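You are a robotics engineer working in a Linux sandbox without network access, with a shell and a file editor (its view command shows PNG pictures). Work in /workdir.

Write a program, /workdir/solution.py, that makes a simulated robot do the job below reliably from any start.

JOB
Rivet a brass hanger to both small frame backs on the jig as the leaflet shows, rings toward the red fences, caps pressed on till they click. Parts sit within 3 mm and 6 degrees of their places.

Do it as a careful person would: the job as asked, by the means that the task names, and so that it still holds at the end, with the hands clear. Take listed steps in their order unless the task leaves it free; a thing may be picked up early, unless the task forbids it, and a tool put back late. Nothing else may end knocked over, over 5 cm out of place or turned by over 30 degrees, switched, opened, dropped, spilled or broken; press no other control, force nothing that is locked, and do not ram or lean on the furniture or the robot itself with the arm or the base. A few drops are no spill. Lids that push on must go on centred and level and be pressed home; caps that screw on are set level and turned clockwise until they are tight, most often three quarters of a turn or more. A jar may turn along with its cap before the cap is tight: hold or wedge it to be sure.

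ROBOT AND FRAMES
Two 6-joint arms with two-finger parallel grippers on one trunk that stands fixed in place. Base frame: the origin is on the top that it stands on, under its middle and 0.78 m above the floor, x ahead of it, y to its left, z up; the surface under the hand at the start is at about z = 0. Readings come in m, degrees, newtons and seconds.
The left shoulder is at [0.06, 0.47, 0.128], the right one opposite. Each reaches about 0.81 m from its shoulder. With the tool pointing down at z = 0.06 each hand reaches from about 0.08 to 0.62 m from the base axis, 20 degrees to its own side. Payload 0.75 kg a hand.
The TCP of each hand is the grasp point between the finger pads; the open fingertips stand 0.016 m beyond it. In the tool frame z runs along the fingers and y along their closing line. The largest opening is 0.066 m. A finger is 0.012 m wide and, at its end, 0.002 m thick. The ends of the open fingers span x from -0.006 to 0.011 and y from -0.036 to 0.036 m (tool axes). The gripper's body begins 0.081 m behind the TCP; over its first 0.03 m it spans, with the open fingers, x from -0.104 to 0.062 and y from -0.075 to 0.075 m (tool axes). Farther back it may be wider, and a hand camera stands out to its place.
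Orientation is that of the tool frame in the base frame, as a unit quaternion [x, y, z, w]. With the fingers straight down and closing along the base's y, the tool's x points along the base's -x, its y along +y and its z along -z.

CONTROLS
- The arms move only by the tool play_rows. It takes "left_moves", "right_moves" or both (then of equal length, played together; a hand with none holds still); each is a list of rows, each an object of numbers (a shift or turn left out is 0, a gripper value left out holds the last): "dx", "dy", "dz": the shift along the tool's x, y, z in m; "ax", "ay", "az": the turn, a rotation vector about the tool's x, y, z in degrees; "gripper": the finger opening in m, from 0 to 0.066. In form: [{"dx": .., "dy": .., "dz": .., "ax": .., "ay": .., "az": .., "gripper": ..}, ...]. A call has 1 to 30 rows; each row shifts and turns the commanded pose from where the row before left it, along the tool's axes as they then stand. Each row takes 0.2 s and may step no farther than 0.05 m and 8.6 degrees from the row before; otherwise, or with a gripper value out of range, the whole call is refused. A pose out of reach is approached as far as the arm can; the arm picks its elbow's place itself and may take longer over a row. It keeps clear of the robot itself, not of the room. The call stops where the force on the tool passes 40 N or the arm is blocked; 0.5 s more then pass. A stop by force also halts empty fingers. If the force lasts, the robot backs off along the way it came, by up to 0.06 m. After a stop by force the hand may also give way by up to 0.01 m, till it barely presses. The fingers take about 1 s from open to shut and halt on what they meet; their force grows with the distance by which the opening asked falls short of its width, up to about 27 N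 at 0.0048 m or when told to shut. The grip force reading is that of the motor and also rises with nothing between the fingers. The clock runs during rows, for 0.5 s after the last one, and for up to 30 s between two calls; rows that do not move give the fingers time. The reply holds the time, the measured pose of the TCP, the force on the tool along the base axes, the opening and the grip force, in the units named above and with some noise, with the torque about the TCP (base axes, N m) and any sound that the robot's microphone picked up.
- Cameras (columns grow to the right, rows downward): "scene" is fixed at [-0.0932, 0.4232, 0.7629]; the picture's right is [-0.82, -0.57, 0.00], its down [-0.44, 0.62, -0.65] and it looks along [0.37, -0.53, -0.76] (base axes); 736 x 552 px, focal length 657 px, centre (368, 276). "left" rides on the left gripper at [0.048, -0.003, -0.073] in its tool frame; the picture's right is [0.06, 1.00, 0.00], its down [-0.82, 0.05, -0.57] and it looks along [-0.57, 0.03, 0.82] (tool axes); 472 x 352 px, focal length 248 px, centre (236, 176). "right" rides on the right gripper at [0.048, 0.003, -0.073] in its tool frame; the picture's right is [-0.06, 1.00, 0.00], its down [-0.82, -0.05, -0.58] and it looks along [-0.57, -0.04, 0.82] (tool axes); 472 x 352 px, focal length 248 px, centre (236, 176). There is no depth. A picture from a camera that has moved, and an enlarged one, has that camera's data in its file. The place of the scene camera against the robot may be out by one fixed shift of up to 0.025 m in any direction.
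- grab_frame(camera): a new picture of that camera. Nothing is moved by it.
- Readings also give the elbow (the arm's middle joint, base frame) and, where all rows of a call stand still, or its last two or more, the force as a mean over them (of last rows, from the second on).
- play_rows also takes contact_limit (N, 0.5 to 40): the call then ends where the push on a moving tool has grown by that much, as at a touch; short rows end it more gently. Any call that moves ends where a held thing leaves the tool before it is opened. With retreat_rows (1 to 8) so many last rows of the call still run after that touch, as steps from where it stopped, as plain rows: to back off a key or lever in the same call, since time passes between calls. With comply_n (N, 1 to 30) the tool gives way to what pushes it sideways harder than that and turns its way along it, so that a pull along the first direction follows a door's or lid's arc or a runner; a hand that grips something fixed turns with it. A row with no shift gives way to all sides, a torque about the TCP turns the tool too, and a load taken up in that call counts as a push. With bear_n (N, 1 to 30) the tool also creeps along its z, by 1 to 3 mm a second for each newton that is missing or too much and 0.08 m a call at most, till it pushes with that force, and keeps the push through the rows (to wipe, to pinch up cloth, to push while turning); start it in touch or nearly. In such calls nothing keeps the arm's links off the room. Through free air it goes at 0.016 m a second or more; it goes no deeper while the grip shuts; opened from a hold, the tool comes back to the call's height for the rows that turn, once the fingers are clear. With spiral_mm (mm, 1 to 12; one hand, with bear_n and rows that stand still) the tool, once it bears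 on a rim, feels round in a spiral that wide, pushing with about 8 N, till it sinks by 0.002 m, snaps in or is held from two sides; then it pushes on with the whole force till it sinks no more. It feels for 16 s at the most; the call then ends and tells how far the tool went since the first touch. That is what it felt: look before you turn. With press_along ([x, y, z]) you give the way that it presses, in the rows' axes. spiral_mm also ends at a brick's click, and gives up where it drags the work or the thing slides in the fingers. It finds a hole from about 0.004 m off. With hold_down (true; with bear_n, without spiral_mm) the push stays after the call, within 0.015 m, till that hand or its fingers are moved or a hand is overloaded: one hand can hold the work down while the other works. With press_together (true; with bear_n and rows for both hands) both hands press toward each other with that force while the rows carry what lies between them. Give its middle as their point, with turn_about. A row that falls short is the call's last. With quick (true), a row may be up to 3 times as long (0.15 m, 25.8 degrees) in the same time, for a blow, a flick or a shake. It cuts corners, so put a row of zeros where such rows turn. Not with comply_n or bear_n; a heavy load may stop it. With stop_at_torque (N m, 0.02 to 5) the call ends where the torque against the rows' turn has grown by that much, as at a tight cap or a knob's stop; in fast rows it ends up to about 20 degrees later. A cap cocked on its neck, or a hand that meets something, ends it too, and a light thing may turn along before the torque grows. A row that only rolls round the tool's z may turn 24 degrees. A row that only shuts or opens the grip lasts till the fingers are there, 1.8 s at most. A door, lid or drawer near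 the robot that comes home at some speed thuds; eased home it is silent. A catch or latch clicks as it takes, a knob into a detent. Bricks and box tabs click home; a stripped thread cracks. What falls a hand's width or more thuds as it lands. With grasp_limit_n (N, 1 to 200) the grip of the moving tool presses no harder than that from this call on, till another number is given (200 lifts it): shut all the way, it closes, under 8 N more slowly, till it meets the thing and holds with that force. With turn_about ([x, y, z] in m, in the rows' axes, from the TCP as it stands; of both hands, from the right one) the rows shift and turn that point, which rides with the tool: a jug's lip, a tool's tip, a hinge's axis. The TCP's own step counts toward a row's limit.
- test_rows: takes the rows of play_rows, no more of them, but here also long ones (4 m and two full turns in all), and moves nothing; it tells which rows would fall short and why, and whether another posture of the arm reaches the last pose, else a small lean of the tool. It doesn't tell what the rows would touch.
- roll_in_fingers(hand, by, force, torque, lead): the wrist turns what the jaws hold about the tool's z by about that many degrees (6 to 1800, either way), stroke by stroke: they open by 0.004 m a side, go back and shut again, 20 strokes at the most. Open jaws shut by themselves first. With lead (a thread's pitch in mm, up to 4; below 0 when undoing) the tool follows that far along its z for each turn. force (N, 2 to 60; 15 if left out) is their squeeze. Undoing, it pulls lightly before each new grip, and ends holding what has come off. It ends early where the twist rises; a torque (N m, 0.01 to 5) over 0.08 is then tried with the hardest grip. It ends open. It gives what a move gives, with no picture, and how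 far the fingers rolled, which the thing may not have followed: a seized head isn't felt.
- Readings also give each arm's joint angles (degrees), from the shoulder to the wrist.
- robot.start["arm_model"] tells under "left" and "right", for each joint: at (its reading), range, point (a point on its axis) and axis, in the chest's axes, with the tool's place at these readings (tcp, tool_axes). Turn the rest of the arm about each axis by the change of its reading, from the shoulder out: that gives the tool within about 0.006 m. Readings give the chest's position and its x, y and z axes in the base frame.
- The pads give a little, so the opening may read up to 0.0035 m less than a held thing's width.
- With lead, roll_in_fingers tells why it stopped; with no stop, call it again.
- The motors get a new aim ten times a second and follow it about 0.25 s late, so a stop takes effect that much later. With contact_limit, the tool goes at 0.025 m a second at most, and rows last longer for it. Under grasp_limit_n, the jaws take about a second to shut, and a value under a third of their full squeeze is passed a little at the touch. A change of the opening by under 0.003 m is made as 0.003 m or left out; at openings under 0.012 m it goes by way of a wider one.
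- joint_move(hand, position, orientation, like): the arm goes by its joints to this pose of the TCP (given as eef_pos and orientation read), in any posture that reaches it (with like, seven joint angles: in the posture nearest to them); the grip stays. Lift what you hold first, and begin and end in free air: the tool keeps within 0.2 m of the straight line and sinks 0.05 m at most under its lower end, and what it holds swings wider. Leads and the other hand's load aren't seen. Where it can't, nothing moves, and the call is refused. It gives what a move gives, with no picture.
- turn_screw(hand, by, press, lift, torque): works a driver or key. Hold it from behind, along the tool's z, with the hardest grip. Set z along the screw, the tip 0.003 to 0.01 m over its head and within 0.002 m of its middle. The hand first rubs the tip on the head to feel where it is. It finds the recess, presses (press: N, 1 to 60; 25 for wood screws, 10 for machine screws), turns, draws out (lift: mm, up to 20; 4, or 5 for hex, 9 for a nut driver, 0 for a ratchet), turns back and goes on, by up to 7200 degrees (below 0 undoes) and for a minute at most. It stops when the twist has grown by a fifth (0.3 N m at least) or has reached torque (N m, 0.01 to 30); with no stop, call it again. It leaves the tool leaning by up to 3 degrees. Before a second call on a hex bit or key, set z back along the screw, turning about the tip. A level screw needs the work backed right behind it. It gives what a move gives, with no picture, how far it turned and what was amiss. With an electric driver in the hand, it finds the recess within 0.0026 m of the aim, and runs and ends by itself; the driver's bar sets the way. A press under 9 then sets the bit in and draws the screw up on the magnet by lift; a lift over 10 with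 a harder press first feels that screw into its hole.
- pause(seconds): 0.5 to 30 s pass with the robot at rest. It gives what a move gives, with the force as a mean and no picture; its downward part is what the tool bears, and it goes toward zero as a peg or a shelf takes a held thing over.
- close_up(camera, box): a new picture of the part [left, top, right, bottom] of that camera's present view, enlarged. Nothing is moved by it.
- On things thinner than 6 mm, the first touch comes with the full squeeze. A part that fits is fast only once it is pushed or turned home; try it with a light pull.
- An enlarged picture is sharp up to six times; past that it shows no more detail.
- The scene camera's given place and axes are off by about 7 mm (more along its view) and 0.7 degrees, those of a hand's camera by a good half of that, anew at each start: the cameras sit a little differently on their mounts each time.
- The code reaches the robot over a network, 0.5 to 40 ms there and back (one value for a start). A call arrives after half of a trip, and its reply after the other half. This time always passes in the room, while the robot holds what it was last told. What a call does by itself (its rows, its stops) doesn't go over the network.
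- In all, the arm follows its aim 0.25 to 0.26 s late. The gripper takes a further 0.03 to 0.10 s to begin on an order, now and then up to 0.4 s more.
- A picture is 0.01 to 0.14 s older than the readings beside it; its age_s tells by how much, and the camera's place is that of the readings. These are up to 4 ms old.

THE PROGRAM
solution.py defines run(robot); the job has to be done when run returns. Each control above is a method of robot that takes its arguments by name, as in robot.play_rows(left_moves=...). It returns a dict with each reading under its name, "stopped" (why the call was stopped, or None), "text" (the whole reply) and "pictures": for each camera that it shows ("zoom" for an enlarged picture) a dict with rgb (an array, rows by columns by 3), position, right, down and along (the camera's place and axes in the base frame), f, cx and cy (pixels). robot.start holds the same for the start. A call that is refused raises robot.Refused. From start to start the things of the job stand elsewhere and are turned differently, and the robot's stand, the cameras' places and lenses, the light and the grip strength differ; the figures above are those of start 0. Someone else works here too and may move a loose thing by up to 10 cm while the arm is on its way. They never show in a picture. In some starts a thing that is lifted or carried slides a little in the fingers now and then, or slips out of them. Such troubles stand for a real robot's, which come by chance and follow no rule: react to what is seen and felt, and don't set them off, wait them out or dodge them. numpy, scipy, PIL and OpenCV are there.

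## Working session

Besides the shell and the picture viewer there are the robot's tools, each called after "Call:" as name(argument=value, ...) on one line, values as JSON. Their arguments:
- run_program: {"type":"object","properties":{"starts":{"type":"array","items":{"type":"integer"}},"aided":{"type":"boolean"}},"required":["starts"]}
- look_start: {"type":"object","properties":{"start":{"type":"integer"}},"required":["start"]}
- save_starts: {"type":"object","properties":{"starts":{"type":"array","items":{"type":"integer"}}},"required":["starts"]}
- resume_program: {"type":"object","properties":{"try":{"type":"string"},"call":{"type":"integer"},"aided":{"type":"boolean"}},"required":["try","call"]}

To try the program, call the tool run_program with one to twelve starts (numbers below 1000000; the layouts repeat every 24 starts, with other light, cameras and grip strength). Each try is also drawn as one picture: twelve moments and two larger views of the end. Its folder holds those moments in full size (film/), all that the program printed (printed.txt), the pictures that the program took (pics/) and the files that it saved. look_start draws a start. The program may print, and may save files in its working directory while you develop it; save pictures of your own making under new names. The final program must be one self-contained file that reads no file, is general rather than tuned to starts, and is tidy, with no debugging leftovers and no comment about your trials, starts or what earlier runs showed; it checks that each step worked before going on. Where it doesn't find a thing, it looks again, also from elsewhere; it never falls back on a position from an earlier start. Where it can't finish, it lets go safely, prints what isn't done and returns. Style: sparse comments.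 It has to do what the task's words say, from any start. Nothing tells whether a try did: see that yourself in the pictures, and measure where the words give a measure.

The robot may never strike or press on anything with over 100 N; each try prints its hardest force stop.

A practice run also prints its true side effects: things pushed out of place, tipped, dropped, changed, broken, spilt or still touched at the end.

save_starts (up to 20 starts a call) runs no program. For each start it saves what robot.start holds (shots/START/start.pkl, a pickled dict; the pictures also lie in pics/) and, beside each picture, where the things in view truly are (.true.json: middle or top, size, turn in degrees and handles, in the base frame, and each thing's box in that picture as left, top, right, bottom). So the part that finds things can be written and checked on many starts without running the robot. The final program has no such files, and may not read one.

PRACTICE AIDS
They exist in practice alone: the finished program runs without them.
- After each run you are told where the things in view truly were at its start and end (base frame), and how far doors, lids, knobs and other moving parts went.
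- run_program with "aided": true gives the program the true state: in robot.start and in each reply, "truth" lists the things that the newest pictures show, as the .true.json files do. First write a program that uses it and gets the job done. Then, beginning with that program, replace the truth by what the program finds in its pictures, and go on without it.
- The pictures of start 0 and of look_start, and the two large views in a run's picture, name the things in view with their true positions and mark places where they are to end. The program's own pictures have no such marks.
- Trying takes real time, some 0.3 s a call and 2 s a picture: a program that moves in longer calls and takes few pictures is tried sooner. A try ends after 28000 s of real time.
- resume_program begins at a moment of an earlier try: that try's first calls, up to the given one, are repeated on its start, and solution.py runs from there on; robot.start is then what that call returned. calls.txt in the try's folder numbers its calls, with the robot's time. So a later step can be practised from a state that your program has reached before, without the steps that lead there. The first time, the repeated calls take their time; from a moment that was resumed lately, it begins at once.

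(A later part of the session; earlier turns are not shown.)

Call:
run_program(starts=[151,153,145,146,147,150], aided=true)

```text
start 151: the program ran to its end; ended at 965 s after 506 calls; force stops 0; side effects: none; picture: runs/031_start151/film.png
truly, at the start (base frame, m): press rivet middle [0.197, 0.021, 0.019], turned 74.0 degrees; small frame back middle [0.335, 0.145, 0.05], turned -90.0 degrees; brass hanger middle [0.334, 0.242, 0.027], turned -90.0 degrees; press rivet middle [0.201, -0.099, 0.019], turned -51.0 degrees; small frame back middle [0.335, -0.265, 0.05], turned 90.0 degrees; brass hanger middle [0.333, -0.362, 0.027], turned -90.0 degrees; rivet cap middle [0.484, 0.087, 0.005], turned -95.0 degrees; rivet cap middle [0.405, -0.208, 0.017], turned 82.0 degrees; riveting jig middle [0.335, -0.06, 0.035], turned -90.0 degrees; riveting board middle [0.335, -0.06, 0.024], turned -90.0 degrees; rubber stamp middle [0.26, 0.34, 0.039], turned -75.0 degrees; mortar crumb middle [0.487, 0.209, -0.004], turned -90.0 degrees; riveting leaflet middle [0.59, -0.16, 0.133], turned -90.0 degrees; tile shard middle [0.562, 0.117, -0.004], turned -90.0 degrees; tile shard middle [0.441, 0.403, -0.004], turned -90.0 degrees; mortar lump middle [0.495, 0.409, -0.002], turned -90.0 degrees
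truly, at the end (base frame, m): small frame back middle [0.335, 0.003, 0.05], turned -89.0 degrees; brass hanger middle [0.392, 0.005, 0.054], turned -90.0 degrees; small frame back middle [0.334, -0.123, 0.05], turned -91.0 degrees; brass hanger middle [0.39, -0.125, 0.054], turned -92.0 degrees; rivet cap middle [0.376, 0.004, 0.058], turned -169.0 degrees; rivet cap middle [0.374, -0.124, 0.058], turned 35.0 degrees; rubber stamp middle [0.26, 0.34, 0.039], turned -75.0 degrees; ink pad middle [0.29, 0.49, 0.008], turned -90.0 degrees; tile shard middle [0.441, 0.403, -0.004], turned -90.0 degrees; split rivet middle [0.45, -0.492, 0.015], turned 66.0 degrees; split rivet middle [0.453, -0.5, 0.012], turned -124.0 degrees; split rivet middle [0.448, -0.509, 0.013], turned 47.0 degrees; mortar lump middle [0.447, 0.474, 0.004], turned -90.0 degrees; split rivet middle [0.466, -0.497, 0.012], turned 140.0 degrees; split rivet middle [0.472, -0.497, 0.014], turned 159.0 degrees; split rivet middle [0.464, -0.516, 0.014], turned -159.0 degrees

start 153: the program ran to its end; ended at 1057 s after 548 calls; force stops 0; side effects: none; picture: runs/031_start153/film.png
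truly, at the start (base frame, m): press rivet middle [0.372, 0.306, 0.005], turned 63.0 degrees; small frame back middle [0.335, 0.145, 0.05], turned -90.0 degrees; brass hanger middle [0.334, 0.242, 0.027], turned -90.0 degrees; press rivet middle [0.283, -0.432, 0.007], turned 12.0 degrees; small frame back middle [0.335, -0.265, 0.05], turned 90.0 degrees; brass hanger middle [0.333, -0.362, 0.027], turned -90.0 degrees; rivet cap middle [0.456, 0.198, 0.017], turned -79.0 degrees; rivet cap middle [0.467, -0.282, 0.017], turned -5.0 degrees; riveting jig middle [0.335, -0.06, 0.035], turned -90.0 degrees; riveting board middle [0.335, -0.06, 0.024], turned -90.0 degrees; rubber stamp middle [0.26, 0.34, 0.039], turned -75.0 degrees; tile shard middle [0.441, 0.403, -0.004], turned -90.0 degrees; mortar crumb middle [0.487, 0.209, -0.004], turned -90.0 degrees; ink pad middle [0.29, 0.49, 0.008], turned -90.0 degrees; riveting leaflet middle [0.59, -0.16, 0.133], turned -90.0 degrees; mortar lump middle [0.447, 0.474, 0.004], turned -90.0 degrees
truly, at the end (base frame, m): small frame back middle [0.335, 0.003, 0.05], turned -89.0 degrees; brass hanger middle [0.391, 0.005, 0.054], turned -90.0 degrees; small frame back middle [0.335, -0.123, 0.05], turned -90.0 degrees; brass hanger middle [0.391, -0.123, 0.054], turned -88.0 degrees; rivet cap middle [0.375, 0.004, 0.058], turned -64.0 degrees; rivet cap middle [0.375, -0.124, 0.058], turned -111.0 degrees; rubber stamp middle [0.26, 0.34, 0.039], turned -75.0 degrees; ink pad middle [0.29, 0.49, 0.008], turned -90.0 degrees; tile shard middle [0.441, 0.403, -0.004], turned -90.0 degrees; mortar lump middle [0.447, 0.474, 0.004], turned -90.0 degrees; mortar lump middle [0.495, 0.409, -0.002], turned -90.0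 degrees; wooden caddy middle [0.53, -0.523, 0.033], turned -66.0 degrees; picture hanger middle [0.55, -0.447, 0.013], turned 147.0 degrees; picture hanger ring middle [0.556, -0.457, 0.02], turned to 26.2 degrees (shut 0.0, open 100.0); picture hanger middle [0.554, -0.472, 0.016], turned 166.0 degrees; picture hanger middle [0.554, -0.48, 0.016], turned -106.0 degrees
truly, parts that move: picture hanger ring turns from 0 (shut) to 100 (open) degrees: 26.2 at the start, 26.2 to 26.2 on the way, 26.2 at the end

start 145: the program ran to its end; ended at 1006 s after 540 calls; force stops 0; side effects: none; picture: runs/031_start145/film.png
truly, at the start (base frame, m): press rivet middle [0.339, 0.313, 0.007], turned -129.0 degrees; small frame back middle [0.285, 0.145, 0.05], turned -90.0 degrees; brass hanger middle [0.284, 0.242, 0.027], turned -90.0 degrees; press rivet middle [0.162, -0.315, 0.019], turned 125.0 degrees; small frame back middle [0.285, -0.265, 0.05], turned 90.0 degrees; brass hanger middle [0.283, -0.362, 0.027], turned -90.0 degrees; rivet cap middle [0.442, 0.225, -0.002], turned 89.0 degrees; rivet cap middle [0.37, -0.331, 0.017], turned -117.0 degrees; riveting jig middle [0.285, -0.06, 0.035], turned -90.0 degrees; riveting board middle [0.285, -0.06, 0.024], turned -90.0 degrees; riveting leaflet middle [0.54, -0.16, 0.133], turned -90.0 degrees; rubber stamp middle [0.21, 0.34, 0.039], turned -75.0 degrees; tile shard middle [0.512, 0.117, -0.004], turned -90.0 degrees; mortar crumb middle [0.437, 0.202, -0.004], turned -101.0 degrees; tile shard middle [0.391, 0.403, -0.004], turned -90.0 degrees; ink pad middle [0.24, 0.49, 0.008], turned -90.0 degrees
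truly, at the end (base frame, m): small frame back middle [0.285, 0.002, 0.05], turned -89.0 degrees; brass hanger middle [0.341, 0.003, 0.054], turned -93.0 degrees; small frame back middle [0.283, -0.125, 0.05], turned -90.0 degrees; brass hanger middle [0.34, -0.125, 0.054], turned -91.0 degrees; rivet cap middle [0.324, 0.003, 0.058], turned 82.0 degrees; rivet cap middle [0.324, -0.124, 0.058], turned -100.0 degrees; rubber stamp middle [0.21, 0.34, 0.039], turned -75.0 degrees; ink pad middle [0.24, 0.49, 0.008], turned -90.0 degrees; tile shard middle [0.391, 0.403, -0.004], turned -90.0 degrees; mortar lump middle [0.397, 0.474, 0.004], turned -90.0 degrees; split rivet middle [0.407, -0.475, 0.012], turned -97.0 degrees; mortar lump middle [0.445, 0.409, -0.002], turned -90.0 degrees; wooden caddy middle [0.48, -0.523, 0.033], turned -66.0 degrees; picture hanger middle [0.5, -0.447, 0.013], turned 147.0 degrees; picture hanger ring middle [0.506, -0.457, 0.02], turned to 26.2 degrees (shut 0.0, open 100.0); picture hanger ring middle [0.504, -0.472, 0.021], turned to 29.6 degrees (shut 0.0, open 100.0)
truly, parts that move: picture hanger ring turns from 0 (shut) to 100 (open) degrees: 26.2 at the start, 26.2 to 26.2 on the way, 26.2 at the end; picture hanger ring turns from 0 (shut) to 100 (open) degrees: 29.6 at the start, 29.6 to 29.6 on the way, 29.6 at the end; picture hanger ring turns from 0 (shut) to 100 (open) degrees: 26.2 at the start, 26.2 to 26.2 on the way, 26.2 at the end

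start 146: the program ran to its end; ended at 943 s after 522 calls; force stops 0; side effects: none; picture: runs/031_start146/film.png
truly, at the start (base frame, m): press rivet middle [0.309, 0.083, 0.019], turned 169.0 degrees; small frame back middle [0.285, 0.145, 0.05], turned -90.0 degrees; brass hanger middle [0.284, 0.242, 0.027], turned -90.0 degrees; press rivet middle [0.173, -0.232, 0.019], turned -21.0 degrees; small frame back middle [0.285, -0.265, 0.05], turned 90.0 degrees; brass hanger middle [0.283, -0.362, 0.027], turned -90.0 degrees; rivet cap middle [0.4, 0.096, 0.017], turned 156.0 degrees; rivet cap middle [0.393, -0.232, 0.017], turned -161.0 degrees; riveting jig middle [0.285, -0.06, 0.035], turned -90.0 degrees; riveting board middle [0.285, -0.06, 0.024], turned -90.0 degrees; riveting leaflet middle [0.54, -0.16, 0.133], turned -90.0 degrees; mortar crumb middle [0.437, 0.209, -0.004], turned -90.0 degrees; tile shard middle [0.512, 0.117, -0.004], turned -90.0 degrees; rubber stamp middle [0.21, 0.34, 0.039], turned -75.0 degrees; tile shard middle [0.391, 0.403, -0.004], turned -90.0 degrees; mortar lump middle [0.445, 0.409, -0.002], turned -90.0 degrees
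truly, at the end (base frame, m): small frame back middle [0.284, 0.003, 0.05], turned -90.0 degrees; brass hanger middle [0.341, 0.004, 0.054], turned -88.0 degrees; small frame back middle [0.284, -0.123, 0.05], turned -91.0 degrees; brass hanger middle [0.341, -0.123, 0.054], turned -88.0 degrees; rivet cap middle [0.324, 0.004, 0.058], turned 140.0 degrees; rivet cap middle [0.325, -0.123, 0.058], turned -134.0 degrees; rubber stamp middle [0.21, 0.34, 0.039], turned -75.0 degrees; ink pad middle [0.24, 0.49, 0.008], turned -90.0 degrees; tile shard middle [0.391, 0.403, -0.004], turned -90.0 degrees; mortar lump middle [0.397, 0.474, 0.004], turned -90.0 degrees; mortar lump middle [0.445, 0.409, -0.002], turned -90.0 degrees; wooden caddy middle [0.48, -0.523, 0.033], turned -66.0 degrees; picture hanger middle [0.519, -0.46, 0.017], turned -90.0 degrees; wire spool middle [0.459, -0.592, 0.015], turned -70.0 degrees; picture hanger middle [0.525, -0.48, 0.01], turned -138.0 degrees; mortar lump middle [0.538, 0.439, 0.011], turned -90.0 degrees

start 147: the program ran to its end; ended at 883 s after 475 calls; force stops 0; side effects: none; picture: runs/031_start147/film.png
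truly, at the start (base frame, m): press rivet middle [0.176, 0.218, 0.019], turned 78.0 degrees; small frame back middle [0.285, 0.145, 0.05], turned -90.0 degrees; brass hanger middle [0.284, 0.242, 0.027], turned -90.0 degrees; press rivet middle [0.208, -0.418, 0.007], turned -84.0 degrees; small frame back middle [0.285, -0.265, 0.05], turned 90.0 degrees; brass hanger middle [0.283, -0.362, 0.027], turned -90.0 degrees; rivet cap middle [0.454, 0.124, 0.0], turned 76.0 degrees; rivet cap middle [0.403, -0.273, 0.017], turned 106.0 degrees; riveting jig middle [0.285, -0.06, 0.035], turned -90.0 degrees; riveting board middle [0.285, -0.06, 0.024], turned -90.0 degrees; riveting leaflet middle [0.54, -0.16, 0.133], turned -90.0 degrees; rubber stamp middle [0.21, 0.34, 0.039], turned -75.0 degrees; mortar crumb middle [0.437, 0.209, -0.004], turned -90.0 degrees; tile shard middle [0.512, 0.117, -0.004], turned -90.0 degrees; tile shard middle [0.391, 0.403, -0.004], turned -90.0 degrees; mortar lump middle [0.397, 0.474, 0.004], turned -90.0 degrees
truly, at the end (base frame, m): small frame back middle [0.284, 0.002, 0.05], turned -90.0 degrees; brass hanger middle [0.341, 0.003, 0.054], turned -90.0 degrees; small frame back middle [0.285, -0.123, 0.05], turned -90.0 degrees; brass hanger middle [0.341, -0.124, 0.054], turned -90.0 degrees; rivet cap middle [0.324, 0.003, 0.058], turned 58.0 degrees; rivet cap middle [0.325, -0.124, 0.058], turned 122.0 degrees; rubber stamp middle [0.21, 0.34, 0.039], turned -75.0 degrees; tile shard middle [0.391, 0.403, -0.004], turned -90.0 degrees; wooden caddy middle [0.48, -0.523, 0.033], turned -66.0 degrees; picture hanger middle [0.519, -0.46, 0.017], turned -90.0 degrees; picture hanger middle [0.525, -0.48, 0.01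], turned -138.0 degrees; mortar crumb middle [0.437, 0.209, -0.004], turned -90.0 degrees; wood offcut middle [0.501, -0.564, 0.014], turned -78.0 degrees; pencil stub middle [0.537, -0.582, 0.01], turned 119.0 degrees; riveting leaflet middle [0.54, -0.16, 0.133], turned -90.0 degrees; riveting jig middle [0.285, -0.06, 0.035], turned -90.0 degrees

start 150: the program ran to its end; ended at 896 s after 474 calls; force stops 0; side effects: none; picture: runs/031_start150/film.png
truly, at the start (base frame, m): press rivet middle [0.283, 0.3, 0.005], turned 92.0 degrees; small frame back middle [0.285, 0.145, 0.05], turned -90.0 degrees; brass hanger middle [0.284, 0.242, 0.027], turned -90.0 degrees; press rivet middle [0.231, -0.334, 0.019], turned 21.0 degrees; small frame back middle [0.285, -0.265, 0.05], turned 90.0 degrees; brass hanger middle [0.283, -0.362, 0.027], turned -90.0 degrees; rivet cap middle [0.39, 0.143, 0.017], turned 68.0 degrees; rivet cap middle [0.401, -0.299, 0.017], turned 128.0 degrees; riveting jig middle [0.285, -0.06, 0.035], turned -90.0 degrees; riveting board middle [0.285, -0.06, 0.024], turned -90.0 degrees; rubber stamp middle [0.21, 0.34, 0.039], turned -75.0 degrees; riveting leaflet middle [0.54, -0.16, 0.133], turned -90.0 degrees; mortar crumb middle [0.437, 0.209, -0.004], turned -90.0 degrees; tile shard middle [0.391, 0.403, -0.004], turned -90.0 degrees; ink pad middle [0.24, 0.49, 0.008], turned -90.0 degrees; tile shard middle [0.512, 0.117, -0.004], turned -90.0 degrees
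truly, at the end (base frame, m): small frame back middle [0.284, 0.002, 0.05], turned -89.0 degrees; brass hanger middle [0.341, 0.003, 0.054], turned -91.0 degrees; small frame back middle [0.285, -0.123, 0.05], turned -91.0 degrees; brass hanger middle [0.341, -0.124, 0.054], turned -91.0 degrees; rivet cap middle [0.324, 0.004, 0.058], turned 55.0 degrees; rivet cap middle [0.324, -0.124, 0.058], turned 128.0 degrees; rubber stamp middle [0.21, 0.34, 0.039], turned -75.0 degrees; ink pad middle [0.24, 0.49, 0.008], turned -90.0 degrees; tile shard middle [0.391, 0.403, -0.004], turned -90.0 degrees; mortar lump middle [0.397, 0.474, 0.004], turned -90.0 degrees; mortar lump middle [0.445, 0.409, -0.002], turned -90.0 degrees; wooden caddy middle [0.48, -0.523, 0.033], turned -66.0 degrees; picture hanger middle [0.5, -0.447, 0.013], turned 147.0 degrees; picture hanger ring middle [0.504, -0.472, 0.021], turned to 29.6 degrees (shut 0.0, open 100.0); picture hanger ring middle [0.506, -0.457, 0.02], turned to 26.2 degrees (shut 0.0, open 100.0); picture hanger middle [0.504, -0.472, 0.016], turned 166.0 degrees
truly, parts that move: picture hanger ring turns from 0 (shut) to 100 (open) degrees: 26.2 at the start, 26.2 to 29.6 on the way, 29.6 at the end; picture hanger ring turns from 0 (shut) to 100 (open) degrees: 26.2 at the start, 26.2 to 26.2 on the way, 26.2 at the end; picture hanger ring turns from 0 (shut) to 100 (open) degrees: 29.6 at the start, 29.6 to 29.6 on the way, 29.6 at the end
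```

```bash
cd /workdir && python3 tools/strip.py && wc -l solution.py && OMP_NUM_THREADS=1 python3 tools/mock.py 12 2>&1 | tail -5; diff tools/final_028.py solution.py; grep -n "log(\|keep(\|keep_view\|truth\|Recorder\|open(\|pickle\|traceback" solution.py
```

```text
unused in edges {'eye'}
1786 lines; longest 120 ; over 130: 0 ; over 120: 0
1785 solution.py
Not done on the left: hanger on the rivet, cap on the rivet, cap pressed home.
Not done on the right: hanger on the rivet, cap on the rivet, cap pressed home.
time 125.72478818893433
985c985
< def watch(arm, shape, T, span, spread=FLAT):
---
> def watch(arm, shape, T, span, spread=FLAT, turns=(0,)):
987c987
<     score, T = recognise(view, shape, [T], span, spread)
---
>     score, T = recognise(view, shape, [T @ pose(turn(Z, a), np.zeros(3)) for a in turns], span, spread)
1588c1588
< def inspect(room, shape, T, spread):
---
> def inspect(room, shape, T, spread, turns=(0,)):
1590c1590
<     score, seen = watch(look_at(room, apply(T, shape.middle), 0.14), shape, T, 0.004, spread)
---
>     score, seen = watch(look_at(room, apply(T, shape.middle), 0.14), shape, T, 0.004, spread, turns)
1634c1634,1666
<     set_on(room, pick(room, HANGER, T, tip[:3, 3] - 0.0062 * Z), STUB, tip, 0.0062)
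---
>     arm = pick(room, HANGER, T, tip[:3, 3] - 0.0062 * Z)
>     set_on(room, arm, STUB, tip, 0.0062)
>     square_hanger(room, arm, side)
> 
> 
> def come_over(room, arm, P, ways, width):
>     """Bring the fingertips over a place, facing the easiest of these ways; gives the pose that has them there."""
>     options = [(strain(room, arm, tip_at(facing(*way), P), width, 0), way) for way in ways]
>     room.park(room.other(arm))
>     for _, way in sorted((cost + way[1] / 30, way) for cost, way in options if cost is not None):
>         G = tip_at(facing(*way), P)
>         if room.reach(arm, shifted(G, 0.015 * Z), G, grip=width):
>             return G
>     raise Trouble(f"the {arm.side} hand cannot get over the rivet")
> 
> 
> def see_hanger(room, side, spread):
>     """The pose of the hanger on this side's rivet, or None."""
>     score, T, off = inspect(room, HANGER, station(side, BACK_Z), spread, range(-15, 16, 3))
>     return T if score > 0.35 and off < 0.003 else None
> 
> 
> def square_hanger(room, arm, side):
>     """Swing a hanger about its rivet till it points at the fence, by closing the fingers lightly on its ring."""
>     for _ in range(3):
>         T = see_hanger(room, side, FLAT)
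>         if T is None or abs(heading(T[:3, 0])) < 3:
>             return
>         G = come_over(room, arm, T[:3, 3] + (0.027, 0, 0.002), itertools.product([0], (0, 6, 12), (0, 180)), 0.048)
>         at = arm.poise(G, TIP, 0.004, 5e-4)
>         arm.follow([at(0.002), at(0)], free=False)
>         arm.grip(0, 8)
>         release(arm)
1638,1639c1670,1671
<     score, T, off = inspect(room, HANGER, station(side, BACK_Z), FREE)
<     return score > 0.35 and off < 0.003 and T[2, 3] < BACK_Z + 0.004 and tilt(T) < 8 and abs(heading(T[:3, 0])) < 8
---
>     T = see_hanger(room, side, FREE)
>     return T is not None and T[2, 3] < BACK_Z + 0.004 and tilt(T) < 8 and abs(heading(T[:3, 0])) < 4.5
1666,1674c1698
<     ways = itertools.product(range(0, 360, 30), (0, 12), (-90, 90))
<     options = [(strain(room, arm, tip_at(facing(*way), top), 0, 0), way) for way in ways]
<     for _, way in sorted((cost + way[1] / 30, way) for cost, way in options if cost is not None):
<         G = tip_at(facing(*way), top)
<         room.park(room.other(arm))
<         if room.reach(arm, shifted(G, 0.015 * Z), G, grip=0):
<             break
<     else:
<         raise Trouble("the cap cannot be pressed")
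---
>     G = come_over(room, arm, top, itertools.product(range(0, 360, 30), (0, 12), (-90, 90)), 0)
486:    return np.clip(np.log(smooth[..., 0] / smooth[..., 1]), -0.15, 0.75)
1250:    image = np.log(cv2.GaussianBlur(view.rgb, (0, 0), mm / 6) + 15)
```

```bash
cd /workdir && cat tools/mock.py; cp solution.py tools/final_032.py; rm -rf tools/dev_032; cp -r dev tools/dev_032
```

```text
"""Smoke test: perfect arms, vision returns what is expected."""
import sys,os,pickle,json,glob,time
os.makedirs('/tmp/mock',exist_ok=True); os.chdir('/tmp/mock')
exec(compile(open('/workdir/solution.py').read(),'/workdir/solution.py','exec'))
st=int(sys.argv[1]); JX=0.335 if st in(7,9,12,19) else 0.285
class Mock:
    class Refused(Exception): pass
    def __init__(s):
        s.start=pickle.load(open(f'/workdir/shots/{st}/start.pkl','rb')); s.state=dict(s.start); s.k={};s.q={}
        things={}
        for f in glob.glob(f'/workdir/shots/{st}/pics/*.true.json'):
            d=json.load(open(f))
            for o in (d if isinstance(d,list) else d['things']): things[o['name'],tuple(o['centre'])]=o
        s.start['truth']=s.state['truth']=list(things.values())
        for side in ('left','right'):
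            a=Arm(s,side); s.k[side]=a.kin; s.q[side]=a.q
    def play_rows(s,**k):
        for side in s.k:
            rows=k.get(side+'_moves')
            if not rows: continue
            assert len(rows)<=30
            kin=s.k[side]; T=kin.forward(s.q[side])
            for r in rows:
                T=T@nudge(np.r_[[r.get(n,0) for n in('dx','dy','dz')],np.radians([r.get(n,0) for n in('ax','ay','az')])])
                s.q[side]=kin.inverse(T,s.q[side])
                if 'gripper' in r:
                    assert 0<=r['gripper']<=.066
                    s.state[side+'_gripper_width']=r['gripper'] or G[0]-0.001
            j=np.zeros(7); j[kin.used]=np.degrees(s.q[side])
            s.state.update({side+'_joint angles':j,side+'_eef_pos':T[:3,3],side+'_orientation':Rotation.from_matrix(T[:3,:3]).as_quat()})
        return dict(s.state,stopped=None,text='',heard='snap' if CL[0] else None)
    def test_rows(s,**k): return dict(text='every row is in reach')
    def pause(s,**k): return dict(s.state,stopped=None,text='')
    def grab_frame(s,camera): return s.start
    def close_up(s,camera,box): return dict(pictures=dict(zoom=s.start['pictures'][camera]))
G=[0]; CL=[0]; HEAD={1:0,-1:180}
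_g=girth
def girth(*a): G[0]=_g(*a); return G[0]
_t=take_back
def take_back(*a): G[0]=0.003; return _t(*a)
_p=Arm.press
def press(s,*a): CL[0]=1; r=_p(s,*a); CL[0]=0; return r
Arm.press=press
def recognise(view,shape,guesses,span,spread=None,wary=0):
    up=[T for T in guesses if T[2,2]>.99]
    return 0.8,(up or guesses)[len(up)//2 if shape is BACK else 0]
fit_outline=lambda arm,view,T:(0.9,T)
sight_jig=lambda *a:True
likeness=lambda v,s,T,sc:sc
USED=[]
def seek(room,shape,side):
    jig=vec(JX,-0.06,0); l=[o for o in TR if o['name']=={'rivet':'press rivet','cap':'rivet cap'}[shape.name] and o['centre'] not in USED]
    o=max(l,key=lambda o:side*o['centre'][1]) if l else dict(centre=jig+(-0.1 if shape is RIVET else 0.11,side*0.27,0.019),tilt=0,yaw=0)
    USED.append(list(o['centre'])); P=o['centre']-jig; P[2]=0.012 if P[2]>0.012 else 0 if P[2]>0.003 else -0.007
    return shifted(shape.resting(turn(Z,o['yaw'])@turn(Y,0 if o['tilt']<20 else 180 if o['tilt']>160 else shape.lying)),P)
_s=see_back
def see_back(room,arm): _s(room,arm); T=pose(turn(Z,HEAD[arm.sign]),(0,arm.sign*STAND_Y,ANVIL_Z)); room.loose['back',arm.sign]=slab(T); return T
_w=swing_back
def swing_back(room,arm,T,goal,angle): _w(room,arm,T,goal,angle); HEAD[arm.sign]+=angle
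def prepare(room):
    for a in room.arms: a.base=pose(np.eye(3),(-JX,0.06,0)); a.band*=0.01; a.learn=lambda *a:None
    for a in room.arms: room.park(a)
    return room
keep=keep_view=lambda *a:None
if len(sys.argv)>2: exec(open(sys.argv[2]).read())
t=time.time(); M=Mock(); TR=M.start['truth']; run(M); print('time',time.time()-t)
```

```bash
cd /workdir && sed -i 's/len(up)\/\/2 if shape is BACK else 0/len(up)\/\/2 if shape is BACK or (shape is HANGER and len(guesses)==11) else 0/' tools/mock.py && OMP_NUM_THREADS=1 python3 tools/mock.py 12 2>&1 | tail -5
```

```text
time 53.86377930641174
```

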